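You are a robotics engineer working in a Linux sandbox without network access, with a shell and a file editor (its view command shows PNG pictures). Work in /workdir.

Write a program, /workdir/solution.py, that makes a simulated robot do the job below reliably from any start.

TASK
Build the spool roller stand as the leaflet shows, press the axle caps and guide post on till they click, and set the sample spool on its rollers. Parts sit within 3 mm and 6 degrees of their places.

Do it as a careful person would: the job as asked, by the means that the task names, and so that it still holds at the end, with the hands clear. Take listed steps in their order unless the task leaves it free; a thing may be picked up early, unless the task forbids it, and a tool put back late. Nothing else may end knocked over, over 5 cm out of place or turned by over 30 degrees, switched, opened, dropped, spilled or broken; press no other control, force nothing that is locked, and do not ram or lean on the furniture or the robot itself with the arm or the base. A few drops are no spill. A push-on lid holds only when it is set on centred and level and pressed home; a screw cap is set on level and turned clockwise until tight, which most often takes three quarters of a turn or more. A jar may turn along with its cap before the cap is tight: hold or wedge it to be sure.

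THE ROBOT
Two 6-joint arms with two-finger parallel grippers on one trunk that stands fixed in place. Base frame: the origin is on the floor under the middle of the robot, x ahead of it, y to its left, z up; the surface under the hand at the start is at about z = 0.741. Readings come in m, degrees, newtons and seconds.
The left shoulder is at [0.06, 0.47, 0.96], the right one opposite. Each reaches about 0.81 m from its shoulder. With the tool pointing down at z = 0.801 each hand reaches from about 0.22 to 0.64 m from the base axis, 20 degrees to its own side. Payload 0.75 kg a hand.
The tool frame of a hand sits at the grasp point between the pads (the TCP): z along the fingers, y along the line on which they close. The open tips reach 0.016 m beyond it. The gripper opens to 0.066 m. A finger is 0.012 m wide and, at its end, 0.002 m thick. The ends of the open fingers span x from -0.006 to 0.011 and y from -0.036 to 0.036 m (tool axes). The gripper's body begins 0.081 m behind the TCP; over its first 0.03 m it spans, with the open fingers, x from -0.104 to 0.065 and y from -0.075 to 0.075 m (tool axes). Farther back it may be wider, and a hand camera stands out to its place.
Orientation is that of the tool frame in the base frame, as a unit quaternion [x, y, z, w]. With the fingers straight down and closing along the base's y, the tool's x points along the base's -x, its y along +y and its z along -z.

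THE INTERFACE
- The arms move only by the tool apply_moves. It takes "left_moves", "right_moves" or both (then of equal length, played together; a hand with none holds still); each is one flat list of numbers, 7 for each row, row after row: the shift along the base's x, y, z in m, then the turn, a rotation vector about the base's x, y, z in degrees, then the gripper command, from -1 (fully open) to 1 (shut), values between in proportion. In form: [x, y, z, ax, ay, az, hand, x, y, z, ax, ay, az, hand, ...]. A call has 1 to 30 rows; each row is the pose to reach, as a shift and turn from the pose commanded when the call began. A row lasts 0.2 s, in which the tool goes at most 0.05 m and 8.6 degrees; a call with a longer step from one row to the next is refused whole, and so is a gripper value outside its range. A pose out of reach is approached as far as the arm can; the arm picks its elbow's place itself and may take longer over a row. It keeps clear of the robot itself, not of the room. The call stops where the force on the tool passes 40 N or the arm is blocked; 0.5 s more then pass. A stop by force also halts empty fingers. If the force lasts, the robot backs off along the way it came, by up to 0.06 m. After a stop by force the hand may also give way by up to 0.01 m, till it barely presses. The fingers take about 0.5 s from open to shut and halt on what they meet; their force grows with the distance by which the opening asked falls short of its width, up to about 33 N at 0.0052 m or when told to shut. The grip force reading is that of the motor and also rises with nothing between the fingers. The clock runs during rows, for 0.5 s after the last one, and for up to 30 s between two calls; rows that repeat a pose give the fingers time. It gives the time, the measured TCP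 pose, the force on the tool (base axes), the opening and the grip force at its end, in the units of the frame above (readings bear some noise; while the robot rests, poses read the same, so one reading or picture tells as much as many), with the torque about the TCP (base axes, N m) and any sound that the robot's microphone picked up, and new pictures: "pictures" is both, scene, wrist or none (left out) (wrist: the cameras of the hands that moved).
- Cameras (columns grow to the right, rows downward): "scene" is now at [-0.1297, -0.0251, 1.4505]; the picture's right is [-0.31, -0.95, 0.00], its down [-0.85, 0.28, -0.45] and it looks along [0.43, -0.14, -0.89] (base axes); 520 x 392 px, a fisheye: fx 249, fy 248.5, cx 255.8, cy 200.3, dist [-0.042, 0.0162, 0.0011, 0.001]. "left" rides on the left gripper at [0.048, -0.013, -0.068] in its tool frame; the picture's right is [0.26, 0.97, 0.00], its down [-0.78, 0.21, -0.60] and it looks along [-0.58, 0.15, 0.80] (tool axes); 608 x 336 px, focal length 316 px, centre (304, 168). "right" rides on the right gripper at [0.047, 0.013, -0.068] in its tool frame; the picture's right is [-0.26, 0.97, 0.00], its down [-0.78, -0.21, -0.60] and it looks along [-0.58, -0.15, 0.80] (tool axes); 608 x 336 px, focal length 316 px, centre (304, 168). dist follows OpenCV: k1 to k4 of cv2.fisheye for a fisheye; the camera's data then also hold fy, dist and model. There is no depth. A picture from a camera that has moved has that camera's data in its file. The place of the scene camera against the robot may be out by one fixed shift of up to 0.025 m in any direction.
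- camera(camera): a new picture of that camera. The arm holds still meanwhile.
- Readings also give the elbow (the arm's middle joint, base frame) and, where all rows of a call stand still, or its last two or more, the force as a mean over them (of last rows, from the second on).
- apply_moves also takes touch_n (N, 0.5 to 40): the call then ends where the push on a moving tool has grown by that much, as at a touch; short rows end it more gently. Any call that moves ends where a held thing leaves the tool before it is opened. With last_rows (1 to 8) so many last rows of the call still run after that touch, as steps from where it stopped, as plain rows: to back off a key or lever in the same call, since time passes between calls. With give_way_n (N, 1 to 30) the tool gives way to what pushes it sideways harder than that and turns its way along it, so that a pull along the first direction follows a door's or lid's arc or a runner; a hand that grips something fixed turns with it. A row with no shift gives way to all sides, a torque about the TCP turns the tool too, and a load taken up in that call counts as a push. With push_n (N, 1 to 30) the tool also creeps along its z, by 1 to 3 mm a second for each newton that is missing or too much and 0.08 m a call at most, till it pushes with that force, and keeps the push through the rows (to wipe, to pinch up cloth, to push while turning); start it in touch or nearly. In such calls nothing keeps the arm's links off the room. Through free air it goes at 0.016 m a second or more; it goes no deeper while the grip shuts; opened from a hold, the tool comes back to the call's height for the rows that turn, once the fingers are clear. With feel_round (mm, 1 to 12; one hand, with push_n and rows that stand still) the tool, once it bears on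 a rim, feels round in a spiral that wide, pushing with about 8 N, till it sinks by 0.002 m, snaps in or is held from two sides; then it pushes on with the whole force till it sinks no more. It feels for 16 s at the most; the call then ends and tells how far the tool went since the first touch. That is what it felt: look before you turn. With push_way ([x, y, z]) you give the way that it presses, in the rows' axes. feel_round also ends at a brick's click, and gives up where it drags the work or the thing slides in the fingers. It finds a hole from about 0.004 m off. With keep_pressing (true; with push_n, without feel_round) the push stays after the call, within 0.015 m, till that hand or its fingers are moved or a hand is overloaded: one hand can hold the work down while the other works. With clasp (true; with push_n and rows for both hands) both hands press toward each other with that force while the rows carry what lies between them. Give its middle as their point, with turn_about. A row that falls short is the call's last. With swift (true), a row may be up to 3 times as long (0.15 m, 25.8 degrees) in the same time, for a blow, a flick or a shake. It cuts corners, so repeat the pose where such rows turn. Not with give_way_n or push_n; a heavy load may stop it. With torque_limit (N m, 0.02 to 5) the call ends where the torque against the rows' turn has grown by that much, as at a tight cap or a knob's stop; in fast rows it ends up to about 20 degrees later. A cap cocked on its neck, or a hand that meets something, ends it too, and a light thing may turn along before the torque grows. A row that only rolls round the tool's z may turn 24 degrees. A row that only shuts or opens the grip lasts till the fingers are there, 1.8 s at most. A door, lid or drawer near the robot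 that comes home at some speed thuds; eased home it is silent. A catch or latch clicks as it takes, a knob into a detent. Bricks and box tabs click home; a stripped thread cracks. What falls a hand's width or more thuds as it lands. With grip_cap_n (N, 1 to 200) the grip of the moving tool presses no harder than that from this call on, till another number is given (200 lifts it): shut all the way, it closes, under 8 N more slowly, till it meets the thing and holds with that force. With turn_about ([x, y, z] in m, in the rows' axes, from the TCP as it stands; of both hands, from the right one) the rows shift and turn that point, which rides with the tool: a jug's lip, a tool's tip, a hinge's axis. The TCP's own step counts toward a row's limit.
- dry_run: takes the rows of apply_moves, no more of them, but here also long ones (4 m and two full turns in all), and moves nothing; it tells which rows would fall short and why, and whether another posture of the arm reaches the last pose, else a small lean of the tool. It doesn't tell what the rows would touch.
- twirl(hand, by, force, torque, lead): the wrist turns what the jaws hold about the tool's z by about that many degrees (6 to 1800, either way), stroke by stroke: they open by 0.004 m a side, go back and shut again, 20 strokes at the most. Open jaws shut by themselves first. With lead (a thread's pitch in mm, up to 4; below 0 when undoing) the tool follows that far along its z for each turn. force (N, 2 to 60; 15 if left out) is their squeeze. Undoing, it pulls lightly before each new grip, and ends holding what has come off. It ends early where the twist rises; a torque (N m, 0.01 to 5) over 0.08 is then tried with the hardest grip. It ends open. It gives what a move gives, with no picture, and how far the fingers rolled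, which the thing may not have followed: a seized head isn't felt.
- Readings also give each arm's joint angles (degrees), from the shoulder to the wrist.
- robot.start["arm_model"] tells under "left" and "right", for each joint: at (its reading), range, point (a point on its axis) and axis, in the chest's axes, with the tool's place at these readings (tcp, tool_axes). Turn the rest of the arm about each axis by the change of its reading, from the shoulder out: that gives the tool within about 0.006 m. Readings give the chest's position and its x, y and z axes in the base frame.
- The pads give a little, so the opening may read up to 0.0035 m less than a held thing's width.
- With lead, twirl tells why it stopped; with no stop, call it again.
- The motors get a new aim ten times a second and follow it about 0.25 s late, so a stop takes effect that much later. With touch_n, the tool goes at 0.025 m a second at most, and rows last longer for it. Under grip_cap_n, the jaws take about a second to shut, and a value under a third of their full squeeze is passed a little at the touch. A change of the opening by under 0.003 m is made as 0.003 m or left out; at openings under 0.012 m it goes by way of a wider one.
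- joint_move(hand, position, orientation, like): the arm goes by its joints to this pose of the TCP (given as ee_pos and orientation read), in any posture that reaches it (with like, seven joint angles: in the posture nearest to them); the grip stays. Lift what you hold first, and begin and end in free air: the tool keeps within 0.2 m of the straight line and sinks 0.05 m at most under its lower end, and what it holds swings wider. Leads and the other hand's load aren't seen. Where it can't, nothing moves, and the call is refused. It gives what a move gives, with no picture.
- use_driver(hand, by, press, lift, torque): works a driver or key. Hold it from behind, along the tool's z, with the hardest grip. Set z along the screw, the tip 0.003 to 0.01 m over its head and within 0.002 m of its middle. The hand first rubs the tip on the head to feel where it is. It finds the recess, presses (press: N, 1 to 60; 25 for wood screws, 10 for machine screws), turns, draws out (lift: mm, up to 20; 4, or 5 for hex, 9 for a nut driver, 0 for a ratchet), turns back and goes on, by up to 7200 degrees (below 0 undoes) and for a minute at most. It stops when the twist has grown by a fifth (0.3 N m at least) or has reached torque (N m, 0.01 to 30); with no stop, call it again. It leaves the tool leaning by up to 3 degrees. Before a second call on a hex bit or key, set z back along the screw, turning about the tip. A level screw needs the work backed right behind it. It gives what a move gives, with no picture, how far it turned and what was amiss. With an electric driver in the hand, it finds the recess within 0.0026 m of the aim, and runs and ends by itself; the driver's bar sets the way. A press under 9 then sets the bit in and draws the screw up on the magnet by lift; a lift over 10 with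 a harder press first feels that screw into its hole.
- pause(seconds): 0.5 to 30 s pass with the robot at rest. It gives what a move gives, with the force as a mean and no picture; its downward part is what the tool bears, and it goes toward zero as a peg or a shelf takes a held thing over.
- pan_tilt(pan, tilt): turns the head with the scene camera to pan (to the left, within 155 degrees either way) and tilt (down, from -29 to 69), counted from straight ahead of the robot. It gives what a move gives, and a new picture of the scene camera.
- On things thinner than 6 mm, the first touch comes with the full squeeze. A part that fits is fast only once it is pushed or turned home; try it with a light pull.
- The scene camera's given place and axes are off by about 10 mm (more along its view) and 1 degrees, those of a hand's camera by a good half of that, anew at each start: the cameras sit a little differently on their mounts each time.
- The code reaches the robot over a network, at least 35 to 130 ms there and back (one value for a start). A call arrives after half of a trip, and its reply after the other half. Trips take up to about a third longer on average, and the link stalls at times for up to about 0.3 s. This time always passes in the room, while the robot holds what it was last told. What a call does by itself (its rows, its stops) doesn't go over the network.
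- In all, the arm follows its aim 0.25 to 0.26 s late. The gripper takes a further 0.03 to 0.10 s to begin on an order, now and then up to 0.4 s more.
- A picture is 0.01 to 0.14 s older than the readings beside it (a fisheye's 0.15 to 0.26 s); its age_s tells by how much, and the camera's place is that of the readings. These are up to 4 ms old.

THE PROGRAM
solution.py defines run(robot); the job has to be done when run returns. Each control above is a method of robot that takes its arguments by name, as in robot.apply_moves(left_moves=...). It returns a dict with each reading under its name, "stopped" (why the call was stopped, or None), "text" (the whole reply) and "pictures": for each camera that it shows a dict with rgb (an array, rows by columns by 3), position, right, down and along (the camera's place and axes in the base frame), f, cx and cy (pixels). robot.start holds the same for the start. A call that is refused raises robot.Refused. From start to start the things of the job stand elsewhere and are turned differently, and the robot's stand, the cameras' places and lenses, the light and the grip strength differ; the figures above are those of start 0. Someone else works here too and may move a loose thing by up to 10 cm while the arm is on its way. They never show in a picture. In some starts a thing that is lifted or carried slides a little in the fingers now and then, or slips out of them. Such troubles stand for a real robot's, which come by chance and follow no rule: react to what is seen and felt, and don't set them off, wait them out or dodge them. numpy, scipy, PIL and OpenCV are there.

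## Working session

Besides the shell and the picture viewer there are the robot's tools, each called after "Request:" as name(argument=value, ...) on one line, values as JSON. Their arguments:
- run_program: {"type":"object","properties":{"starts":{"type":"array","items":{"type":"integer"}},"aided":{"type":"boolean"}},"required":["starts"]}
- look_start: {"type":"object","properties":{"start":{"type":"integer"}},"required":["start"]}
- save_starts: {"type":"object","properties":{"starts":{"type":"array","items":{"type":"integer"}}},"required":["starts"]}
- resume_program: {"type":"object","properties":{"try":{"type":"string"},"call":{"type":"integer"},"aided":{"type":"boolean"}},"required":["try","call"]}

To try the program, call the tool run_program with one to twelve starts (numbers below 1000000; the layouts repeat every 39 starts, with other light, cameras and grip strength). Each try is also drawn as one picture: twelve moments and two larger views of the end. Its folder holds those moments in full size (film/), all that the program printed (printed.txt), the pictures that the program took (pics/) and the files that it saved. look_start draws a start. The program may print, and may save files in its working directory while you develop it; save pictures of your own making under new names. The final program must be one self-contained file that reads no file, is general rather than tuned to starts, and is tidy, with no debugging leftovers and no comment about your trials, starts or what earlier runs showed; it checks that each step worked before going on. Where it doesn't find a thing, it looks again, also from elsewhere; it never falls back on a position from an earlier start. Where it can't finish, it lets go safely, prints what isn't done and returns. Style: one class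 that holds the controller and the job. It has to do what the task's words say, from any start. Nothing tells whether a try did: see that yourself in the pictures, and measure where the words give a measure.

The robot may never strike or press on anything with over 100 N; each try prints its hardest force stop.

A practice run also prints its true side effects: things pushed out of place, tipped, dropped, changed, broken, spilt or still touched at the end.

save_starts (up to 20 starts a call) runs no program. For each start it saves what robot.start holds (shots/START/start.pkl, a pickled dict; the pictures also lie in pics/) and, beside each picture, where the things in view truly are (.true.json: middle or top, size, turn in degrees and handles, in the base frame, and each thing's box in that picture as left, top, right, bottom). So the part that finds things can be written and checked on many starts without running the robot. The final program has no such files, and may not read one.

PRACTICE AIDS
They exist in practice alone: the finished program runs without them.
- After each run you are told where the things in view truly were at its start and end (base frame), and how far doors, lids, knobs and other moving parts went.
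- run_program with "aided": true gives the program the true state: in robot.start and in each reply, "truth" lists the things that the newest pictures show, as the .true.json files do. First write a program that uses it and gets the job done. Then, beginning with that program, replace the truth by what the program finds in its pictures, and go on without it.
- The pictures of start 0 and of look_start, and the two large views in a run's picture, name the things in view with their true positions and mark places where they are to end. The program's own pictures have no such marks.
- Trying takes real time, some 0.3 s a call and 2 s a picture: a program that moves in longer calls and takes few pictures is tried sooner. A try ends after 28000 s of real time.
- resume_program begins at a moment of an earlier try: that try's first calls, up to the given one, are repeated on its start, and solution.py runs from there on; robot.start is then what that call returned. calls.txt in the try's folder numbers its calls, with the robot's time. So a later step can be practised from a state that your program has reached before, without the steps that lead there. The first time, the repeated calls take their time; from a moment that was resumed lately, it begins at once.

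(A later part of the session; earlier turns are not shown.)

```bash
cd /workdir; python3 tools/ev.py 103_start43 1600 1900 2>&1 | cut -c1-150 | head -90
```

```text
1602 dbg vice r 26 3.5 
1606 dbg vice r 24 2.9 
1610 dbg vice r 29 1.5 
1612 dbg vice 29 1.5 
1616 dbg vice r 27 .7 
1620 dbg vice r 26 .3 
1625 dbg vice r 30 -1.3 
1627 dbg vice 30 -1.3 
1632 dbg vice r 27 -2.1 
1636 dbg vice r 27 -2.3 
1640 dbg vice r 27 -2.5 
1642 > release right 
1657 > release left 
1662 > mount 7 
1670 f249 lies base .85/389 d [-.4 3.3 -.3 -.1 -.5 6.9] err[3.7 1.5 -.5] 
1674 f250 tie base .78/548 d [-.3 .4 .2 0 .2 .2] err[3.4 1.9 -.3] 
1674 f251 lies axle .91/101 d [-.1 -.1 .7 -1.1 8 0] err[4 1.7 -.4] tilt 90 
1674 seat 7 [0 -.1 .7] 0 
1674 > mount 8 
1678 f252 lies base .87/657 d [.4 .1 .5 -.1 -.1 .1] err[4.1 1.7 -.1] 
1685 f253 tie base .77/459 d [-1.7 .5 -.4 0 .1 -.1] err[2.4 2.2 -.5] 
1685 f254 lies roller .91/199 d [.2 -.3 -.1 1.1 -.3 -.2] err[4.7 1.7 .2] tilt 90 
1685 seat 4 [.5 .2 .1] .8 
1685 > move_to_spot axle cap 
1685 > seize axle cap axle cap 
1689 f255 seiz axle cap 1.00/71 d [-.4 -.4 .1 0 0 -.1] err[2.1 1.1 -.2] tilt 90 
1689 > close_on left axle cap 
1699 width 13.2 grasp err [.6 .2 -.1 -.3 .3 .1] 
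1708 f256 insp axle cap 1.00/40 d [-.5 -.1 .9 -.9 -.5 -.1] err[1.9 1.7 .6] tilt 90 
1714 > release left 
1723 f257 conf axle cap .93/64 d [-.1 -.7 0 0 0 .5] err[1.9 2.3 -.4] tilt 90 
1723 > seize axle cap axle cap 
1727 f258 seiz axle cap 1.00/96 d [-.1 .3 0 0 0 -.3] err[1.7 2.7 -.4] tilt 90 
1727 > close_on left axle cap 
1735 width 19 grasp err [.4 -.8 .2 .3 -.3 .1] 
1738 > line_up left axle cap 
1752 f259 gaug base .73/361 d [-1.5 -.1 -.1 0 .2 -.1] err[2.6 1.5 -.2] 
1752 f260 gaug base .64/414 d [.5 1.1 .1 .3 .1 .2] err[3.1 2.6 -.1] 
1752 f261 gaug base .65/200 d [-.1 .1 .2 0 .1 0] err[3.1 2.8 .1] 
1752 f262 tie base .74/361 d [-.6 -1.3 -.1 -.1 0 -.2] err[2.5 1.5 0] 
1752 f263 insp axle cap .60/115 d [-.8 -.1 .2 .6 -.4 -.1] err[2.9 2.6 .1] tilt 90 
1767 > release left 
1772 > mount 8 
1778 f264 lies base .84/599 d [.9 -1.1 -.2 .1 -.1 -1.1] err[3.9 2.6 0] 
1780 f265 tie base .75/443 d [-.6 -.2 -.1 -.1 0 .3] err[3.4 2.4 -.2] 
1780 f266 lies axle cap .55/174 d [-1.3 2.2 -2 -.4 3.7 -.4] err[3.9 2.8 .6] tilt 90 
1783 f267 tie base .82/546 d [-.2 .1 .3 .1 .1 .1] err[3.8 2.8 .2] 
1783 f268 lies axle cap .59/182 d [0 -.1 -.1 -.2 .3 .1] err[3.9 2.7 .5] tilt 90 
1789 f269 lies base .87/649 d [.8 -1.4 .1 -.3 -.3 .1] err[4.7 1.3 .1] 
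1795 f270 tie base .75/475 d [-1.4 .9 -.4 -.1 .2 -.1] err[3.3 2.2 -.3] 
1795 f271 lies roller .90/199 d [0 .1 -.1 .1 -3.2 -.1] err[4.4 1.5 .4] tilt 90 
1795 seat 4 [.4 .2 0] .5 
1795 > seize axle cap axle cap 
1795 > refind axle cap 
1798 f272 lies base .82/522 d [-1 .8 .2 -.1 .3 0] err[3.7 2.1 .3] 
1802 f273 tie base .67/487 d [-.2 .2 -.4 .1 0 .1] err[3.4 2.3 -.1] 
1802 f274 lies axle cap .64/161 d [-.1 1.5 -.8 .2 3.3 1] err[3.6 2.3 .6] tilt 90 
1806 f275 seiz axle cap .52/96 d [-.4 .7 .2 0 0 -.2] err[3.3 3 .8] tilt 90 
1806 > close_on left axle cap 
1818 width 19 grasp err [.1 -.5 .3 .2 .2 -.1] 
1822 > line_up left axle cap 
1834 f276 gaug base .74/356 d [-.7 -.3 .1 0 .1 .1] err[3 1.8 .4] 
1834 f277 gaug base .61/414 d [.6 .6 -.5 .3 -.1 -.1] err[3.6 2.4 -.1] 
1834 f278 gaug base .71/198 d [-.1 0 .3 0 0 0] err[3.5 2.4 .2] 
1834 f279 tie base .74/356 d [-.5 -.5 .1 -.1 .1 .1] err[3 1.9 .4] 
1834 f280 insp axle cap .63/120 d [-.4 -.5 .6 -.1 3 .1] err[2.8 2.5 .7] tilt 91 
1849 > release left 
1853 > mount 8 
1859 f281 lies base .85/608 d [.7 -.5 -.3 0 -.1 -.5] err[3.2 2.9 0] 
1862 f282 tie base .77/442 d [-.5 -.5 -.3 -.1 -.1 .2] err[2.7 2.3 -.3] 
1862 f283 lies axle cap .58/174 d [-.6 1.4 -.6 -1.1 4.2 -.4] err[3.7 2.8 .8] tilt 90 
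1865 f284 tie base .77/537 d [-.4 0 .1 0 0 .1] err[2.8 2.9 .1] 
1865 f285 lies axle cap .61/182 d [0 0 0 0 -.3 .2] err[3.7 2.7 .8] tilt 90 
1871 f286 lies base .87/648 d [.6 -1.4 .2 -.2 -.3 0] err[3.8 1.5 .1] 
1877 f287 tie base .73/478 d [-1.3 1.2 -.3 -.1 .2 -.1] err[2.5 2.6 -.2] 
1877 f288 lies roller .92/198 d [0 .1 0 .1 -1.4 .1] err[4.5 1.2 .4] tilt 90 
1877 seat 4 [.4 .2 .1] .5 
1877 > seize axle cap axle cap 
1877 > refind axle cap 
1880 f289 lies base .83/527 d [-.5 .8 .1 0 .3 0] err[3.3 2.3 .2] 
1884 f290 tie base .70/492 d [-.8 .5 -.6 .1 .1 0] err[2.5 2.8 -.4] 
1884 f291 lies axle cap .66/164 d [0 1.5 -.9 .2 4.1 .4] err[3.8 2.1 .6] tilt 90 
1888 f292 seiz axle cap .52/96 d [-.6 .8 .1 0 0 -.6] err[3.2 2.9 .7] tilt 90 
1888 > close_on left axle cap 
1899 width 18.8 grasp err [.3 -.9 1 .4 .3 .4] 
```

```bash
cd /workdir; python3 tools/tru.py 103_start43 1700 2400 60 2>&1 | cut -c1-200 | head -30; cat tools/fits.py
```

```text
1707 B[0.393, 0.029]-82/0 bea(-36 -0 0 y20 t5) bea(36 -0 0 y0 t0) rol(0 -0 -1 y-1 t0) axl(1 -1 0 y-1 t0)
1740 B[0.393, 0.029]-82/0 bea(-36 -0 0 y20 t5) bea(36 -0 0 y0 t0) rol(0 -0 -1 y-1 t0) axl(1 -1 0 y-1 t0) cap(-72 -0 46 y89 t1)
1750 B[0.393, 0.029]-82/0 bea(-36 -0 0 y20 t5) bea(36 -0 0 y0 t0) rol(0 -0 -1 y-1 t0) axl(1 -1 0 y-1 t0) cap(-70 -2 -2 y46 t0)
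1777 B[0.393, 0.028]-83/0 bea(-36 -0 0 y21 t5) bea(36 0 0 y0 t0) rol(0 0 -1 y-1 t0) axl(1 0 0 y0 t0) cap(-53 -0 -1 y2 t0)
1824 B[0.393, 0.028]-83/0 bea(-36 -0 0 y21 t5) bea(36 0 0 y0 t0) rol(0 0 -1 y-1 t0) axl(1 0 0 y-1 t0) cap(-74 -1 45 y6 t1)
1832 B[0.393, 0.028]-83/0 bea(-36 -0 0 y21 t5) bea(36 0 0 y0 t0) rol(0 0 -1 y-1 t0) axl(1 0 0 y-1 t0) cap(-70 0 0 y8 t1)
1858 B[0.394, 0.027]-83/0 bea(-35 -0 0 y20 t5) bea(35 -1 0 y-1 t0) rol(0 -1 -1 y-1 t0) axl(1 -1 0 y-1 t0) cap(-53 -0 -1 y-1 t0)
1905 B[0.394, 0.027]-83/0 bea(-35 -0 1 y23 t5) bea(35 -1 0 y1 t1) rol(0 -1 -1 y-2 t1) axl(1 -1 0 y-1 t-1) cap(-73 -2 44 y2 t0)
1914 B[0.394, 0.027]-83/0 bea(-35 -0 1 y23 t5) bea(35 -1 0 y1 t1) rol(0 -1 -1 y-2 t1) axl(1 -1 0 y-1 t-1) cap(-70 0 1 y2 t0)
1943 B[0.394, 0.027]-84/0 bea(-36 -1 0 y21 t5) bea(35 -0 0 y0 t0) rol(0 -1 -1 y0 t0) axl(0 -1 0 y0 t0) cap(-53 -0 -1 y-1 t0)
1994 B[0.394, 0.027]-84/0 bea(-36 -1 0 y21 t5) bea(35 -0 0 y0 t0) rol(0 -1 -1 y0 t0) axl(0 -1 0 y0 t0) cap(-72 -0 45 y68 t1)
2003 B[0.394, 0.027]-84/0 bea(-36 -1 0 y21 t5) bea(35 -0 0 y0 t0) rol(0 -1 -1 y0 t0) axl(0 -1 0 y0 t0) cap(-70 -0 -1 y61 t1)
2031 B[0.394, 0.025]-85/0 bea(-36 0 0 y21 t5) bea(35 0 0 y0 t0) rol(-1 0 -1 y-1 t0) axl(0 0 0 y-1 t0) cap(-53 1 -1 y22 t0)
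2077 B[0.394, 0.025]-85/0 bea(-36 0 0 y21 t5) bea(35 0 0 y0 t0) rol(-1 0 -1 y-1 t0) axl(1 0 0 y-1 t0) cap(-73 -4 46 y-11 t1)
2086 B[0.394, 0.025]-85/0 bea(-36 0 0 y21 t5) bea(35 0 0 y0 t0) rol(-1 0 -1 y-1 t0) axl(1 0 0 y-1 t0) cap(-69 2 1 y-10 t1)
2111 B[0.395, 0.024]-86/0 bea(-36 -0 0 y21 t5) bea(35 -0 0 y0 t0) rol(-1 0 -1 y0 t0) axl(0 0 0 y0 t0) cap(-54 -0 0 y-19 t1)
2167 B[0.395, 0.024]-86/0 rol(-1 0 -1 y0 t0) axl(0 0 0 y0 t0)
2172 B[0.395, 0.024]-86/0 bea(-36 -0 0 y21 t5) bea(35 -0 0 y0 t0) rol(-1 0 -1 y0 t0) axl(0 0 0 y0 t0) cap(-54 -0 0 y-19 t1)
2175 B[0.395, 0.024]-86/0 bea(35 -0 0 y0 t0) rol(-1 0 -1 y0 t0) axl(0 0 0 y0 t0)
2194 B[0.395, 0.024]-86/0 bea(-36 -0 0 y21 t5) rol(-1 0 -1 y0 t0) axl(0 0 0 y0 t0) cap(-54 -0 0 y-19 t1)
2197 B[0.395, 0.024]-86/0 bea(-36 -0 0 y21 t5) bea(35 -0 0 y0 t0) rol(-1 0 -1 y0 t0) axl(0 0 0 y0 t0) cap(-54 -0 0 y-19 t1)
2229 B[0.395, 0.024]-86/0 bea(35 -0 0 y0 t0) rol(-1 0 -1 y0 t0) axl(0 0 0 y0 t0) cap(-54 -0 0 y-19 t1)
2234 B[0.395, 0.024]-86/0 bea(-36 -0 0 y21 t5) bea(35 -0 0 y0 t0) rol(-1 0 -1 y0 t0) axl(0 0 0 y0 t0) cap(-54 -0 0 y-19 t1)
2274 B[0.395, 0.024]-86/0 rol(-1 0 -1 y0 t0) axl(0 0 0 y0 t0)
2279 B[0.395, 0.024]-86/0 bea(-36 -0 0 y21 t5) bea(35 -0 0 y0 t0) rol(-1 0 -1 y0 t0) axl(0 0 0 y0 t0) cap(-54 -0 0 y-19 t1)
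2282 B[0.395, 0.024]-86/0 bea(35 -0 0 y0 t0) rol(-1 0 -1 y0 t0) axl(0 0 0 y0 t0)
2285 B[0.395, 0.024]-86/0 bea(-36 -0 0 y21 t5) rol(-1 0 -1 y0 t0) axl(0 0 0 y0 t0) cap(-54 -0 0 y-19 t1)
2291 B[0.395, 0.024]-86/0 bea(-36 -0 0 y21 t5) bea(35 -0 0 y0 t0) rol(-1 0 -1 y0 t0) axl(0 0 0 y0 t0) cap(-54 -0 0 y-19 t1)
2310 B[0.395, 0.024]-86/0 bea(35 -0 0 y0 t0) rol(-1 0 -1 y0 t0) axl(0 0 0 y0 t0) cap(-54 -0 0 y-19 t1)
2315 B[0.395, 0.024]-86/0 bea(-36 -0 0 y21 t5) bea(35 -0 0 y0 t0) rol(-1 0 -1 y0 t0) axl(0 0 0 y0 t0) cap(-54 -0 0 y-19 t1)
# usage: fits.py RUN cols scale WxH|- fit...
exec(open('/workdir/tools/replay.py').read()); L=load(sys.argv[1]); ims=[]
for i in sys.argv[5:]:
    if ':' in i: L=load(i.split(':')[0]); i=i.split(':')[1]
    b,t,V,F=restore(L,int(i))
    for v in V: ims.append(show(b,t,v,F['pose'],float(sys.argv[3]),None if sys.argv[4]=='-' else tuple(map(int,sys.argv[4].split('x'))))); cv2.putText(ims[-1],i,(3,14),0,.5,(0,0,255),1)
mont(ims,int(sys.argv[2]))
```

```bash
cd /workdir; python3 tools/fits.py 103_start43 4 4 90x90 266 268 263 275 274 && echo ok; cat src/50_vision.py
```

```text
ok
# ---------------------------------------------------------------- seeing

HUES = {'yellow': (30, 64, 0.5), 'orange': (-8, 26, 0.5), 'purple': (255, 315, 0.35),
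        'green': (68, 135, 0.4), 'blue': (195, 240, 0.35)}
PALETTE = ['nothing', *HUES, 'black', 'grey', 'steel', 'chrome', 'unseen']
TINTS = {'yellow': (0.5, 0.5, -1.1), 'orange': (1.0, -0.6, -0.5), 'purple': (0.9, -2.1, 1.1),
         'green': (-0.4, 1.1, -0.8), 'blue': (-1.6, 0.0, 1.5), 'black': (-0.15, -0.2, -0.15)}


def make_view(rgb, camera, focal, centre):
    """A pinhole picture, balanced so that the table is white, with the camera's pose."""
    rgb = rgb.astype(np.float32)
    sample = rgb[::4, ::4].reshape(-1, 3)
    greys = sample[np.ptp(sample, axis=1) <= 0.35 * sample.max(1)]
    white = greys[greys.sum(1) >= np.percentile(greys.sum(1), 70)].mean(0) if len(greys) else 255
    rgb /= white + 1
    return Record(rgb=rgb, camera=camera, focal=focal, centre=np.array(centre), hidden=np.zeros(rgb.shape[:2], bool),
                  grain=np.median(np.abs(np.diff(rgb.mean(2)))))


def has_colour(rgb, colour, strictness=1):
    """Which pixels show one of the parts' colours."""
    hue, saturation, value = np.moveaxis(cv2.cvtColor(np.maximum(rgb, 0), cv2.COLOR_RGB2HSV), -1, 0)
    if colour == 'black':
        return (value < 0.45) & (saturation * value < 0.08)
    low, high, least = HUES[colour]
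    return ((hue - low) % 360 < high - low) & (saturation > least * strictness) & (saturation * value > 0.07)


def project(view, points):
    """Pixels and depths of points."""
    local = apply(inv(view.camera), points)
    return local[..., :2] / np.maximum(local[..., 2:], 2 * MM) * view.focal + view.centre, local[..., 2]


def backproject(view, pixel, height):
    """The point at a height that a pixel shows."""
    ray = view.camera[:3, :3] @ np.r_[(np.asarray(pixel) - view.centre) / view.focal, 1]
    return view.camera[:3, 3] + ray * (height - view.camera[2, 3]) / min(ray[2], -0.05)


def render(view, bodies):
    """A picture of (shape, pose) bodies, later ones in front: for each pixel its number in PALETTE."""
    image = np.zeros(view.hidden.shape, np.uint8)
    for shape, T in bodies:
        solids = [(*project(view, apply(T, corners)), paint) for corners, paint in zip(shape.solids, shape.colours)]
        for pixels, depths, paint in sorted(solids, key=lambda solid: -solid[1].mean()):
            if depths.mean() > 0:
                outline = cv2.convexHull(np.round(pixels * 8).astype(np.int32))
                cv2.fillConvexPoly(image, outline, PALETTE.index(paint), cv2.LINE_8, 3)
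    return image


def hollowness(view, T):
    """How unlike its rim the middle of a cap's front looks."""
    rings = np.array([np.insert(polygon(radius), 0, 7, axis=1) for radius in (1, 2, 3, 5.8, 6.6)]) * MM
    pixels = np.float32(project(view, apply(T, rings))[0])
    shades = np.log(0.01 + cv2.remap(cv2.GaussianBlur(view.rgb.mean(2), (0, 0), 1.5), pixels, None, cv2.INTER_LINEAR))
    return np.abs(shades[:3] - np.median(shades[3:])).mean()


def bare_table(view, height, outline):
    """The points around an outline that a view shows to lie on the same white top, well away from its edges."""
    grid = np.insert(np.dstack(np.mgrid[0:0.8:5 * MM, -0.8:0.8:5 * MM]), 2, height, axis=2)
    pixels, depths = project(view, grid)
    rgb = cv2.remap(cv2.blur(view.rgb, (5, 5)) * ~view.hidden[..., None], np.float32(pixels), None, cv2.INTER_LINEAR)
    bare = ~grown((rgb.min(2) < 0.7) | (np.ptp(rgb, axis=2) > 0.1) | (depths < 0), 4)
    patches = cv2.connectedComponents(np.uint8(bare))[1][bare]
    beyond = np.array([overhang(outline, point) for point in grid[bare]])
    return grid[bare][np.isin(patches, patches[beyond == 0]) & (beyond < 60 * MM)]


def placed(group, T):
    return [(shape, T @ offset) for shape, offset in group]


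def grown(mask, pixels):
    disc = cv2.getStructuringElement(cv2.MORPH_ELLIPSE, (2 * pixels + 1,) * 2)
    return cv2.dilate(mask.astype(np.uint8), disc) > 0


def unobstructed(view, points, bodies):
    """Which points lie in the picture with neither a finger nor another thing in front."""
    pixels, depths = project(view, points)
    free = (depths > 0.01) & (pixels > 3).all(1) & (pixels < np.array(view.hidden.shape[::-1]) - 4).all(1)
    free[free] = ~view.hidden[tuple(np.round(pixels[free, ::-1]).astype(int).T)]
    eye = view.camera[:3, 3]
    rays = unit(points - eye)
    for shape, T in bodies:
        near = free & (norm(np.cross(rays, T[:3, 3] - eye), axis=1) < shape.radius)
        if near.any():
            free[near] = cast(shape, apply(inv(T), eye), apply(inv(T), points[near])) > 0.99
    return free


def visible_edges(view, shape, T, bodies):
    """The edge points of a shape that a view should show, each with the outward direction in the picture."""
    eye = apply(inv(T), view.camera[:3, 3])
    sight = unit(eye - shape.points)
    one, other = (shape.faces * sight).sum(2)
    outline = one * other < 0
    crease = (one > 0.15) & (other > 0.15) & ((shape.faces[0] * shape.faces[1]).sum(1) < 0.85)
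    index = np.flatnonzero(outline | crease)
    index = index[unobstructed(view, apply(T, shape.points[index]), bodies)]
    index = index[cast(shape, eye, shape.points[index]) > 0.995]
    points = shape.points[index]
    outward = unit(np.cross(sight[index], shape.runs[index]))
    outward *= np.sign((outward * (shape.faces[0] + shape.faces[1] * outline[:, None])[index]).sum(1) + 1e-9)[:, None]
    pixel = outward * norm(points - eye, axis=1)[:, None] / view.focal
    outer = outline[index]
    for apart in 1, 3.5:
        outer[outer] = np.isinf(cast(shape, eye, (points + apart * pixel)[outer]))
    outer = np.where(shape.paint[index] == 'blue', other[index] > 0.35, outer)
    here, onward, beside = project(view, apply(T, [points, points + shape.spacing * shape.runs[index], points + pixel]))[0]
    across = unit((onward - here)[:, ::-1] * [1, -1])
    across *= np.sign((across * (beside - here)).sum(1))[:, None]
    size = np.minimum(norm(onward - here, axis=1) / 2, 1) * (shape.paint[index] != 'unseen')
    shaft, stride = shape.paint[index] == 'chrome', np.ones((len(index), 1))
    stride[shaft, 0] = norm(points[shaft, 1:], axis=1) / 4 * view.focal / project(view, apply(T, points[shaft]))[1]
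    points[shaft] *= X
    size[shaft] *= (outer * abs(shape.runs[index, 0]))[shaft]
    return Record(points=points, across=across, stride=stride, size=size, outer=outer, paint=shape.paint[index])


def profiles(image, pixels, steps, reach, smoothness=cv2.INTER_CUBIC):
    """An image along a line through each pixel, at every half step up to so many steps to both sides."""
    grid = np.float32(pixels[:, None] + steps[:, None] * np.arange(-reach, reach + 0.1, 0.5)[:, None])
    return cv2.remap(image, grid, None, smoothness, borderMode=cv2.BORDER_REPLICATE)


def sheen(lines):
    """How much each place along the lines looks like the middle of a shaft that is eight steps thick.

    A shaft has no outline, as its sides mirror the table. Only its top is unlike the ground on both sides.
    """
    spans = np.lib.stride_tricks.sliding_window_view(lines, 23, axis=1)
    unlike = np.minimum(abs(spans - spans[..., :1]).max(2), abs(spans - spans[..., -1:]).max(2))
    return cv2.blur(np.minimum(10 * unlike, 1) @ np.hanning(23) / 11, (7, 1))[:, 3:-3] - 0.45


def find_edges(view, edges, T, reach):
    """Where the picture shows each edge point, within so many strides across it, and how much that counts."""
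    pixels, steps = project(view, apply(T, edges.points))[0], edges.across * edges.stride
    if not len(pixels):
        return pixels, np.zeros(0)
    lines = profiles(view.rgb, pixels, steps, reach + 2)
    drops = lines[:, 2:-4] - lines[:, 4:-2]
    strength = np.abs(drops.mean(2))
    worth = np.where(edges.outer, 1.0, 0.3 * (reach < 3.5)) * edges.size
    for colour in set(edges.paint[edges.outer]):
        own = (edges.paint == colour) & edges.outer
        if colour in TINTS:
            inside = has_colour(lines[own], colour, 0.6)[:, :-6] | (colour == 'black')
            strength[own] = (drops[own] @ np.float32(TINTS[colour])) * inside
        elif colour == 'chrome':
            strength[own] = sheen(profiles(view.rgb, pixels[own], steps[own], reach + 7.5))
    strength *= profiles(np.uint8(~view.hidden), pixels, steps, reach + 0.5, cv2.INTER_NEAREST)
    before, here, after = strength[:, :-2], strength[:, 1:-1], strength[:, 2:]
    offsets = np.arange(-reach, reach + 0.1, 0.5)
    peaks = here * (here >= before) * (here >= after)
    best = np.arange(len(peaks)), np.argmax(peaks * np.exp(-0.5 * (offsets / reach) ** 2), axis=1)
    between = (before - after)[best] / ((before - 2 * here + after)[best] - 1e-9)
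    found = pixels + steps * (offsets[best[1]] + 0.25 * np.clip(between, -1, 1))[:, None]
    return found, worth * (peaks[best] > max(0.025, 4 * view.grain))


def edge_equations(view, edges, T, found):
    """The misfit of edge points in strides, and its change with a shift and turn of the shape."""
    points, across = apply(T, edges.points), edges.across / edges.stride
    pixels, depths = project(view, points)
    slope = np.c_[across * view.focal, -(across * (pixels - view.centre)).sum(1)] / depths[:, None]
    slope = slope @ view.camera[:3, :3].T
    return ((pixels - found) * across).sum(1), np.c_[slope, np.cross(points - T[:3, 3], slope)]


def fit(sights, guess, prior, reaches, jolt=np.zeros(6)):
    """Fits one pose to sights: a view, the group of bodies that it shows, and others that may be in the way."""
    T = moved(guess, jolt)
    for reach in reaches:
        matches = []
        for view, group, others in sights:
            for number, (shape, offset) in enumerate(group):
                edges = visible_edges(view, shape, T @ offset, [*others, *placed(group[:number] + group[number + 1:], T)])
                edges.points, edges.own = apply(offset, edges.points), number == 0
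                matches.append((view, edges, *find_edges(view, edges, T, reach)))
        worth = np.concatenate([match[3] for match in matches])
        for _ in range(4):
            misfit, rows = map(np.concatenate, zip(*[edge_equations(v, e, T, found) for v, e, found, _ in matches]))
            weights = worth / (1 + (4 * misfit / reach) ** 2) / (reach / 2) ** 2
            information = rows.T @ (rows * weights[:, None])
            T = moved(T, -np.linalg.solve(information + prior, rows.T @ (weights * misfit) + prior @ gap(guess, T)))
    counted, own = np.hstack([np.outer((1, edges.own), edges.outer * edges.size) for _, edges, _, _ in matches])
    agreeing = (worth > 0) & (np.abs(misfit) < 1)
    support = max(agreeing @ counted / max(counted.sum(), 1), agreeing @ own / (own.sum() + 20))
    return Record(pose=T, information=information, shown=counted.sum(), support=support)


def certainty(spreads, T=np.eye(4), axes=None):
    """The inverse covariance of pose T from three spreads in millimetres and three in degrees.

    They count along the base's axes, or along and about the axes of the given frame.
    """
    rows = np.eye(6)
    if axes is not None:
        rows[:3, 3:] = np.cross(axes[:3, 3] - T[:3, 3], np.eye(3))
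        rows = np.kron(np.eye(2), axes[:3, :3].T) @ rows
    rows /= (np.array(spreads) * np.repeat([MM, DEG], 3))[:, None]
    return rows.T @ rows


def search(view, group, poses, reach, seen, painted):
    """Slides each pose over the table by up to so many pixels, till the group's colours best cover the picture's."""
    margin, results = reach + 8, []
    seen = np.pad(seen, margin).astype(np.float32)
    painted = {colour: np.pad(mask, margin) * seen for colour, mask in painted.items()}
    for T in poses:
        image = render(view, placed(group, T))
        x, y, w, h = cv2.boundingRect(image)
        if w < 2:
            continue
        window = np.s_[y:y + h + 2 * margin, x:x + w + 2 * margin]
        both, either = 0, 1
        for colour, mask in painted.items():
            stamp = np.pad(image[y:y + h, x:x + w] == PALETTE.index(colour), 8)
            common, shown, around = (cv2.matchTemplate(a[window], b.astype(np.float32), cv2.TM_CCORR)
                                     for a, b in ((mask, stamp), (seen, stamp), (mask, grown(stamp, 8))))
            both, either = both + common, either + 0.8 * shown + 0.2 * float(stamp.sum()) + around - common
        _, overlap, _, shift = cv2.minMaxLoc(both / either)
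        middle = backproject(view, project(view, T[:3, 3])[0] + shift - reach, T[2, 3])
        results.append(Record(overlap=overlap, pose=pose(middle - T[:3, 3]) @ T))
    return sorted(results, key=lambda result: -result.overlap)


def detect(view, kind, group, rests, table, others):
    """Poses on the table that would explain the patches of a thing's colour in a view, the best first."""
    colours = TINTS.keys() & {paint for shape, _ in group for paint in shape.colours}
    painted = {colour: has_colour(view.rgb, colour) for colour in colours}
    seen = ~view.hidden & ~grown(render(view, others) == PALETTE.index(kind.colour), 4)
    corners = np.vstack([apply(offset, solid) for shape, offset in group
                         for solid, paint in zip(shape.solids, shape.colours) if paint == kind.colour])
    middle = (corners.min(0) + corners.max(0)) / 2
    apart = 40 if kind is BEARING_RACK else 3
    count, patches = cv2.connectedComponents(np.uint8(grown(painted[kind.colour] & seen, apart)))
    patches, results = patches * (painted[kind.colour] & seen), []
    for number, rest in product(np.argsort(-np.bincount(patches.ravel(), minlength=count)[1:])[:12] + 1, rests):
        pixels = np.argwhere(patches == number)[:, ::-1]
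        point = backproject(view, pixels.mean(0), table + apply(rest, middle)[2])
        poses = pose(point) @ turns(Z, 36) @ pose(-apply(rest, middle)) @ rest
        areas = [(render(view, placed(group, T)) == PALETTE.index(kind.colour)).sum() for T in poses[::5]]
        if norm(point[:2]) < 0.9 and max(8, 0.25 * min(areas)) < len(pixels) < 2.5 * max(areas):
            found = [result for result in search(view, group, poses, 12 + apart, seen, painted) if result.overlap > 0.4]
            for _ in range(3):
                results += found[:1]
                found = [result for result in found if norm(gap(result.pose, found[0].pose)[3:]) > 45 * DEG]
    return sorted(results, key=lambda result: -result.overlap)


def solve_offsets(arms, sights):
    """The joint offsets under which all sights show one level base; also their certainty, the base and the misfit."""
    first = sights[0]
    base = twist(forward(first.arm.side, first.reading + first.arm.offset) @ first.base)
    guess = np.r_[arms[0].offset, arms[1].offset, base[[0, 1, 2, 5]]]
    prior, state = block_diag(arms[0].sureness, arms[1].sureness, np.zeros((4, 4))), guess.copy()
    for round_ in range(8):
        base, normal, pull, misfits = pose(state[12:15], Z * state[15]), prior.copy(), prior @ (state - guess), []
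        for sight in sights:
            side, columns = sight.arm.side, np.arange(6) + 6 * HANDS.index(sight.arm.side)
            q, rows = sight.reading + state[columns], np.zeros((6, 16))
            error = gap(base, forward(side, q) @ sight.base)
            rows[:, columns], rows[:, 12:] = jacobian(side, q, base[:3, 3]), -np.eye(6)[:, [0, 1, 2, 5]]
            weight = inv(inv(sight.information) + inv(certainty((0.3, 0.3, 0.3, 0.15, 0.15, 0.15))))
            weight /= 1 + (round_ > 2) * error @ weight @ error / 30
            normal, pull = normal + rows.T @ weight @ rows, pull + rows.T @ weight @ error
            misfits.append(norm(error[:2]))
        state -= np.linalg.solve(normal, pull)
    spread = inv(normal)
    return state[:12].reshape(2, 6), [inv(spread[k:k + 6, k:k + 6]) for k in (0, 6)], base, np.percentile(misfits, 70)
```

View /workdir/v/a.png

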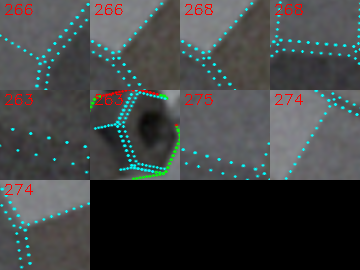

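```bash
cd /workdir; python3 tools/fits.py 103_start43 4 3 330x300 266 268 263 274 && echo ok
```

```text
ok
```

View /workdir/v/a.png

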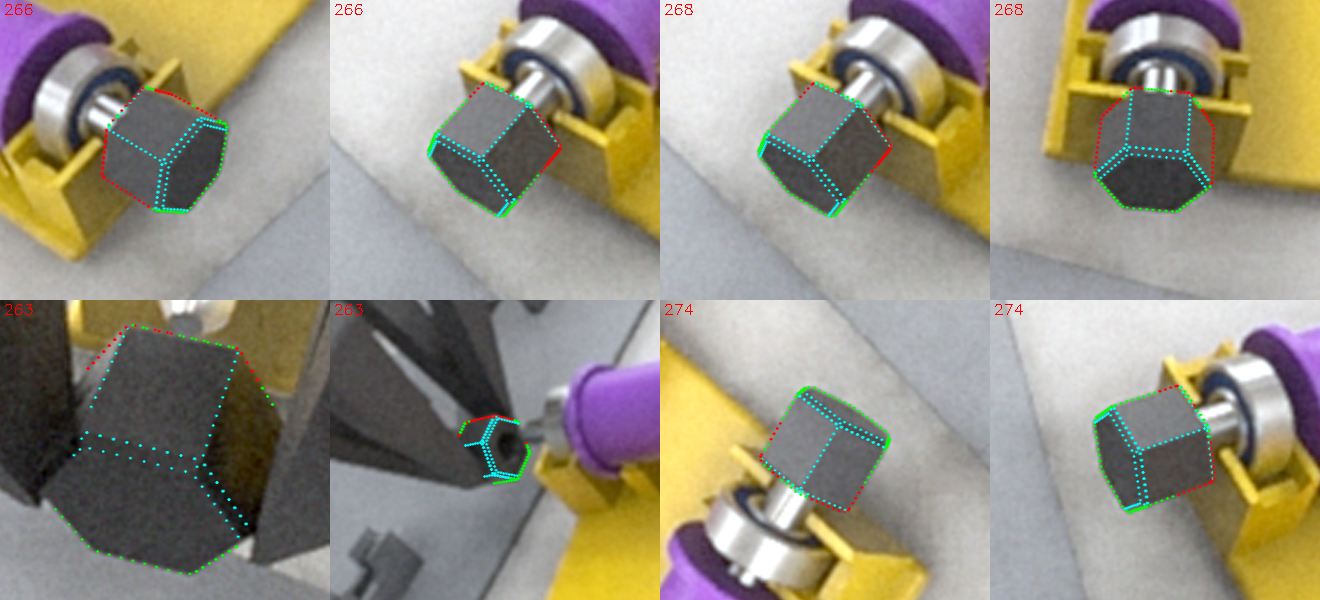

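```bash
cd /workdir; cat tools/replay.py; grep -h "lies axle cap" runs/10[0-3]_*/ev.txt | wc -l; ls runs/103_start43; sed -n 1,224p src/40_parts.py
```

```text
exec(open('/workdir/tools/dev.py').read())
def load(tag):
    d=sorted(glob.glob(f'/workdir/runs/{tag}*'),key=len)[0]; return pickle.load(open(d+'/log.pkl','rb'))
class End(BaseException): pass
class Replay:
    class Refused(Exception): pass
    def __init__(s,L,stop=10**9): s.start=L['start']; s.c=L['calls']; s.i=0; s.stop=min(stop,len(s.c))
    def __getattr__(s,n):
        def f(**k):
            if s.i>=s.stop: raise End()
            m,_,r=s.c[s.i]
            if m!=n: print('diverged',s.i,m,n); raise End()
            s.i+=1; return r
        return f
KN={k.name:k for k in (BASE,BEARING,ROLLER,AXLE,CAP,POST,SPOOL,BEARING_RACK,AXLE_RACK)}
def restore(L,i):
    """builder, thing and views of logged fit i"""
    F=L['fits'][i]; b=Builder(Replay(L)); b.table=F['table']
    b.things=[Record(number=n,kind=KN[t[0]],pose=t[1],on=t[2],lost=t[3]) for n,t in enumerate(F['things'])]
    for t in b.things: t.on=None if t.on is None else b.things[t.on]
    b.base=b.things[0]; V=[]
    for call,side,cam,tool,w in F['views']:
        for h,(P,ww) in F['hands'].items(): b.arms[h].pose,b.arms[h].width=P,ww
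        a=b.arms[side]; a.pose,a.width,a.mount=tool,w,inv(tool)@cam; b.robot.i=call; V.append(b.look(a))
    return b,b.things[F['n']],V,F
def show(b,t,v,T,sc=1.5,size=None):
    im=cv2.resize((np.clip(v.rgb[...,::-1]*.85,0,1)**.75*255).astype(np.uint8),None,fx=sc,fy=sc,interpolation=cv2.INTER_CUBIC); g=placed(b.group(t),T); P=[]
    for k,(shape,W) in enumerate(g):
        e=visible_edges(v,shape,W,g[:k]+g[k+1:]+b.bodies(t)+v.hand)
        if not len(e.points): continue
        uv=project(v,apply(W,e.points))[0]; f,w=find_edges(v,e,W,2); ok=(w>0)&(norm(f-uv,axis=1)<1); P+=list(uv)
        for q,o,a in zip(uv,e.outer,ok): cv2.circle(im,tuple(np.round(((q+.5)*sc-.5)*8).astype(int)),6,((0,255,0) if a else (0,0,255)) if o else (255,255,0),-1,cv2.LINE_AA,3)
    if size: im=cv2.getRectSubPix(im,size,tuple(np.round(((np.max(P,0)+np.min(P,0))/2 if P else v.centre)*sc)+.5))
    return np.ascontiguousarray(im[::-1,::-1])
189
calls.txt
ev.txt
film
film.png
log.pkl
pics
printed.txt
solution.py
# ---------------------------------------------------------------- the hand and the kit

FINGERTIPS = np.array([3.7, 0, 16]) * MM


def finger_solids(opening):
    tip = prism(2, -36, 16, rectangle(-19.97, 19.07, 5.14, 24.61), rectangle(-1.26, 8.73, 0, 1.56))
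    root = prism(1, 5.1, 27, [(19, -36), (30, -51), (33, -60), (30, -70), (-31, -70), (-20, -36)])
    return [[(solid + Y * opening / 2) * [1, side, 1] for side in (1, -1)] for solid in (tip, root)]


@cache
def finger_shape(opening):
    """The fingers as the hand's camera sees them, at an opening in millimetres."""
    tips, roots = finger_solids(opening)
    return make_shape(1.5, black=tips, unseen=roots)


@cache
def hand_shapes(opening):
    """The fingers and, with room to spare, the camera, rail, bracket and wrist."""
    body = [box(30, 67, -27, 27, -110, -63), box(-35, 35, -81, 81, -135, -66), box(-108, 0, -30, 30, -130, -77),
            prism(2, -240, -110, polygon(48, 8))]
    return [make_shape(3, black=sum(finger_solids(opening), [])), make_shape(8, black=body)]


def vee(thickness, length, height, mouth, bottom):
    """A V block across x; the first, second and fourth measures are halves."""
    return [prism(0, -thickness, thickness, [(0, 3), (s * length, 3), (s * length, height), (s * mouth, height),
                                             (0, bottom)]) for s in (1, -1)]


def pocket():
    """A V block between two notched and chamfered walls."""
    wall = np.array([(3.92, 3), (6.83, 3), (6.83, 25), (5.25, 25), (3.92, 21.16)])
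    return (vee(3.92, 16.16, 21.66, 13.25, 8) + [box(s * 3.92, s * 6.83, -5.57, 5.57, 3, 17.67) for s in (1, -1)]
            + [prism(1, e * 5.57, e * 16.16, wall * [s, 1]) for e, s in product((1, -1), repeat=2)])


def socket():
    wall = np.array([(6.25, 3), (9.43, 3), (9.43, 17.69), (7.33, 17.69), (6.25, 16.19)])
    return [prism(axis, -9.43, 9.43, wall * [s, 1]) - Y * 67.05 for axis, s in product((0, 1), (1, -1))]


def pairs(solids, x, ys, z=0):
    """Copies of solids on both sides of the middle, in rows."""
    return [solid + [s * x, y, z] for solid, s, y in product(solids, (1, -1), ys)]


def at(x=0, y=0, z=0, turn=(0, 0, 0)):
    """A pose in millimetres and degrees."""
    return pose(np.array([x, y, z]) * MM, np.radians(turn))


def pinches(point, closing, width, leans, beyond=0, cost=0, spare=9, ways=(1, -1)):
    """Grips from above that close on a point, lean about the closing line and reach beyond the point."""
    grips = []
    for lean, way in product(leans, ways):
        along = apply(pose(turn=closing * lean * DEG), -Z)
        tool = frame((point + along * beyond) * MM, along, way * closing) @ pose(-FINGERTIPS)
        grips.append(Record(tool=tool, width=width * MM, opening=round(width + spare), cost=cost))
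    return grips


def tilts(point, closing, width, beyond=0, spare=9, ways=(1, -1)):
    """Grips that turn a fallen part by a right angle, or move it as it lies.

    The hand can lean farther to its camera's side.
    """
    return pinches(point, closing, width, (90, -90), 1.5, 2, spare, ways) + [
        grip for way in ways for grip in pinches(point, closing, width, (38 * way, -52 * way), beyond, 2, spare, [way])]


def prods(point):
    """The ways to set shut fingers on a point from above."""
    return pinches(point, Y, 0, range(-20, 21, 10), spare=0)


def vice(hook, butt, lean, way, out):
    """The tool pose with one fingertip at a hook and the other so far out from a part's end when that is home."""
    outer = butt + X * np.sign(butt[0]) * out
    closing = unit(outer - hook)
    along = apply(pose(turn=closing * lean * DEG), closing * closing[2] - Z)
    return frame((outer + hook) / 2, along, way * closing) @ pose(-FINGERTIPS)


def vices(hook, butt, lean, out, cost=0):
    """The grips that squeeze a part, which stands so far out, toward something on the stand."""
    shut, ends = norm(np.subtract(butt, hook)), np.array([hook, butt]) * MM
    return [Record(tool=vice(*ends, lean, way, out * MM), at=partial(vice, *ends, lean, way), shut=shut * MM,
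                   opening=min(66, round(shut + out + 7)), cost=cost) for way in (1, -1)]


def head_vices(y):
    """The vices between the V block under a roller and the axle's head."""
    return [grip for side in (1, -1)
            for grip in vices((14, y + 12.6 * side, 9.5), (58, y + 2 * side, 12), -40 * side, 16)]


def flange_vices(y, x, radius):
    """The vices between a roller's far flange and a point beyond it, so far from the axle."""
    return [grip for lean in range(-30, 31, 10) for grip in vices(
        *apply(pose((0, y, 23), X * lean * DEG), [(-26, 0, 12.5), (x, 0, radius)]), -lean, 2, (lean / 25) ** 2)]


def pocket_holds(y):
    """The grips on a far pocket that leave the most room for the other hand."""
    return [grip for lean in (36, 42, 48, 54)
            for grip in pinches((-34, y, 20), Y, 32, [-lean], cost=(54 - lean) / 12, spare=8)]


def make_kind(name, colour, shape, rests, grips=(), alike=turns(X, 1), freedom=None, weight=0.2, regrip=12, holds=()):
    """A kind of thing: how it looks, rests on a table and is gripped, which turns leave it alike or are free.

    Regrip is the cost of setting it down on its way, and holds lists what a rack bears.
    """
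    return Record(name=name, colour=colour, shape=shape, rests=rests, grips=grips, alike=alike,
                  freedom=alike if freedom is None else freedom, weight=weight, regrip=regrip, holds=holds)


ROUND = turns(X, 48)
BEARING = make_kind(
    'bearing', 'blue', make_shape(1, steel=[cylinder(10.9, -3.4, 3.4)],
                                  blue=[cylinder(9.4, s * 3.3, s * 3.5) for s in (1, -1)]),
    rests=[at(z=11), at(z=3.5, turn=Y * 90)], alike=ROUND,
    grips=[grip for beyond, cost in ((-5, 0), (-6, 0.3), (-7, 1))
           for grip in pinches((0, 0, 0), X, 7, [0], beyond, cost, ways=[1])] + tilts((0, 0, -5), Y, 22, -2.5, ways=[1]))
ROLLER = make_kind(
    'roller', 'purple', make_shape(1.5, purple=[cylinder(11.86, -25.15, 25.15), cylinder(14.72, 25.15, 27.77),
                                                cylinder(14.72, -27.77, -25.15)]),
    rests=[at(z=15), at(z=28, turn=Y * 90)], alike=ROUND,
    grips=pinches((0, 0, 0), Y, 24, range(-50, 51, 10), 5, ways=[1]))
for two_ended in BEARING, ROLLER:
    two_ended.alike = two_ended.freedom = np.vstack([ROUND, ROUND @ at(turn=Z * 180)])
AXLE = make_kind(
    'axle', 'orange', make_shape(1.5, orange=[cylinder(9.7, 42, 56, corners=6)],
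                                 chrome=[cylinder(3.7, -52, 42, corners=16)],
                                 unseen=[cylinder(1.6, -55.5, -52, 3.7, 16)]),
    rests=[at(z=6.5, turn=Y * -2.8)], alike=turns(X, 6), freedom=ROUND, weight=0.4,
    grips=[grip for lean in range(-30, 30, 10)
           for grip in pinches((49, 0, 0), X, 14, [lean], -4.7, cost=0.9 - 0.03 * abs(lean), spare=7)]
    + pinches((-45, 0, 0), Y, 8, (-20, -30, -40), 1.5, cost=3))
CAP = make_kind(
    'axle cap', 'black', make_shape(1, black=[cylinder(9.85, -6.16, 6.16, corners=6)]
                                    + [cylinder(9.85, s * 6.16, s * 6.95, 8.9, 6) for s in (1, -1)]),
    rests=[at(z=8.5), at(z=7, turn=Y * 90), at(z=7, turn=Y * -90)], alike=turns(X, 6), freedom=ROUND, regrip=2,
    grips=pinches((-1.5, 0, 0), Y, 19.5, range(-45, 46, 10), 3) + tilts((0, 0, -1.5), Y, 19.5)
    + pinches((0, 0, 0), X, 14, range(-50, 51, 20), 3, cost=1))
POST = make_kind(
    'guide post', 'orange', make_shape(1, orange=[box(-6, 6, -6, 6, -32.6, 23.4),
                                                  prism(1, -6.01, 6.01, polygon(9.9)) + Z * 23.4]),
    rests=[at(z=33.5), at(z=6, turn=X * 90), at(z=8.3, turn=Y * 86)], alike=turns(Z, 2), regrip=3,
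    grips=pinches((0, 0, 8), Y, 12, range(-50, 51, 10), spare=14)
    + tilts((0, 0, -8), X, 12, spare=12) + tilts((0, 0, -8), Y, 12, spare=12))
SPOOL = make_kind(
    'spool', 'green', make_shape(4, black=[cylinder(70, s * 20.2, s * 22.5, corners=48) for s in (1, -1)],
                                 green=[cylinder(57, -20.2, 20.2, corners=48)]),
    rests=[at(z=70)], alike=ROUND, weight=2.5, grips=pinches((0, 0, 0), X, 45, [0], -38, spare=20))
BASE = make_kind(
    'base', 'yellow', make_shape(2, yellow=[box(-42.6, 42.6, -79.6, 79.6, 2.26, 4.68)] + socket() + pairs(
        pocket(), 35.95, (-20, 60)) + pairs(vee(3.06, 13.96, 16.73, 10.92, 5.6), 17.05, (-20, 60))),
    rests=[at()], weight=0.8,
    grips=[grip for point, closing, width, cost in (
        ((0, -67, 11), X, 19, 0.6), ((0, -67, 11), Y, 19, 0.3), ((36, -20, 12), X, 14, 0), ((-36, -20, 12), X, 14, 0),
        ((36, -20, 13), Y, 32, 0), ((-36, -20, 13), Y, 32, 0), ((36, 60, 12), X, 14, 0.5), ((-36, 60, 12), X, 14, 0.5),
        ((36, 60, 13), Y, 32, 0.3), ((-36, 60, 13), Y, 32, 0.3))
        for grip in pinches(point, closing, width, range(-48, 49, 12), cost=cost, spare=8)])
BEARING_RACK = make_kind(
    'bearing rack', 'purple', make_shape(2.5, grey=[box(-75.3, 75.3, -130.2, 130.2, 1, 3)] + pairs(
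        pocket(), 36, (-105, -40), -4) + pairs(vee(3.06, 13.96, 16.73, 10.92, 5.6), 17.05, (30, 100), -1.1)),
    rests=[at()], holds=[(BEARING, at(x, y, 20)) for y in (-105, -40) for x in (36, -36)]
    + [(ROLLER, at(0, y, 22)) for y in (30, 100)])
AXLE_RACK = make_kind(
    'axle rack', 'green', make_shape(2.5, grey=[box(-75.5, 75.5, -125.2, 125.2, 1, 3)]
                                     + pairs(vee(3, 9, 19.1, 6, 12.8), 30, (-108, -55))),
    rests=[at()], holds=[(AXLE, at(3, y, 18)) for y in (-108, -55)] + [(SPOOL, at(0, 53.3, 74))])
TRUNK = make_shape(10, unseen=[box(-100, 202, -600, 600, 790, 858),
                               *(prism(2, 858, 1000, polygon(70, 8) + (60, y)) for y in (470, -470))])
FOOTPRINT = make_shape(10, unseen=[box(-46, 46, -83, 83, -9, 40)])
WORK_ROOM = make_shape(10, unseen=[box(-64, 64, -92, 92, -9, 80), box(-146, -43, -81, 121, 29, 80),
                                   box(43, 176, -51, 91, 29, 80),
                                   *(box(43, 166, y - 16, y + 16, 13, 80) for y in (-20, 60))])
LEAFLET = make_shape(20, unseen=[prism(0, -450, 450, [(0, 0), (250, 0), (250, 280), (180, 280)])])


def make_step(kind, seat, way, depth, nose=0 * X, short=0, caught=0, presses=(), relies=(), holds=(), ratchets=()):
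    """A step of the leaflet: a part's seat on the base, the way out of it and how far out the part is free.

    The part goes in nose first, while the other hand steadies the base by one of the holds, and is let
    go so far short of its seat. Once it is caught, one of the presses drives it home, helped by one of
    the ratchets. It relies on the parts of some earlier steps staying in their seats.
    """
    return Record(kind=kind, seat=seat, way=way, depth=depth * MM, nose=nose * MM, short=short * MM,
                  caught=caught * MM, presses=presses, relies=relies, holds=holds, ratchets=ratchets)


def dipped(step, x, angle):
    """The motion that dips a part's nose by so many degrees, about a point so far behind the middle of its seat."""
    pivot = pose(step.seat[:3, 3]) @ at(x)
    return pivot @ at(turn=-Y * angle) @ inv(pivot)


def withdrawn(step, out, dip=3):
    """The motion that takes a part so far out of its seat.

    An axle goes in with its nose dipped, or it would drive the near bearing up out of its pocket.
    """
    return dipped(step, 35, dip * min(out / (90 * MM), 1) ** 2 * (step.kind is AXLE)) @ pose(step.way * out)


ROWS = 60, -20
STEPS = [
    *(make_step(BEARING, at(x, y, 24), Z, 13) for y in ROWS for x in (36, -36)),
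    *(make_step(ROLLER, at(0, y, 23), Z, 18, presses=prods((0, y, 38))) for y in ROWS),
    *(make_step(AXLE, at(1, y, 23.5), X, 95, -52 * X, 18, 20.7, head_vices(y), [4 + row], pocket_holds(y),
                flange_vices(y, -38.5, 8)) for row, y in enumerate(ROWS)),
    *(make_step(CAP, at(-51.5, y, 24.3), -X, 11, 4 * X, -0.5, 7, flange_vices(y, -58.5, 0), [4 + row])
      for row, y in enumerate(ROWS)),
    make_step(POST, at(0, -67, 39.3), Z, 13, -33 * Z, 1, 9, prods((0, -67, 76))),
    make_step(SPOOL, at(0, 20, 94.6), Z, 10, relies=[4, 5])]
AXLES_DONE = 8
IN_BEARING, IN_ROLLER = 87 * MM, 74 * MM
```

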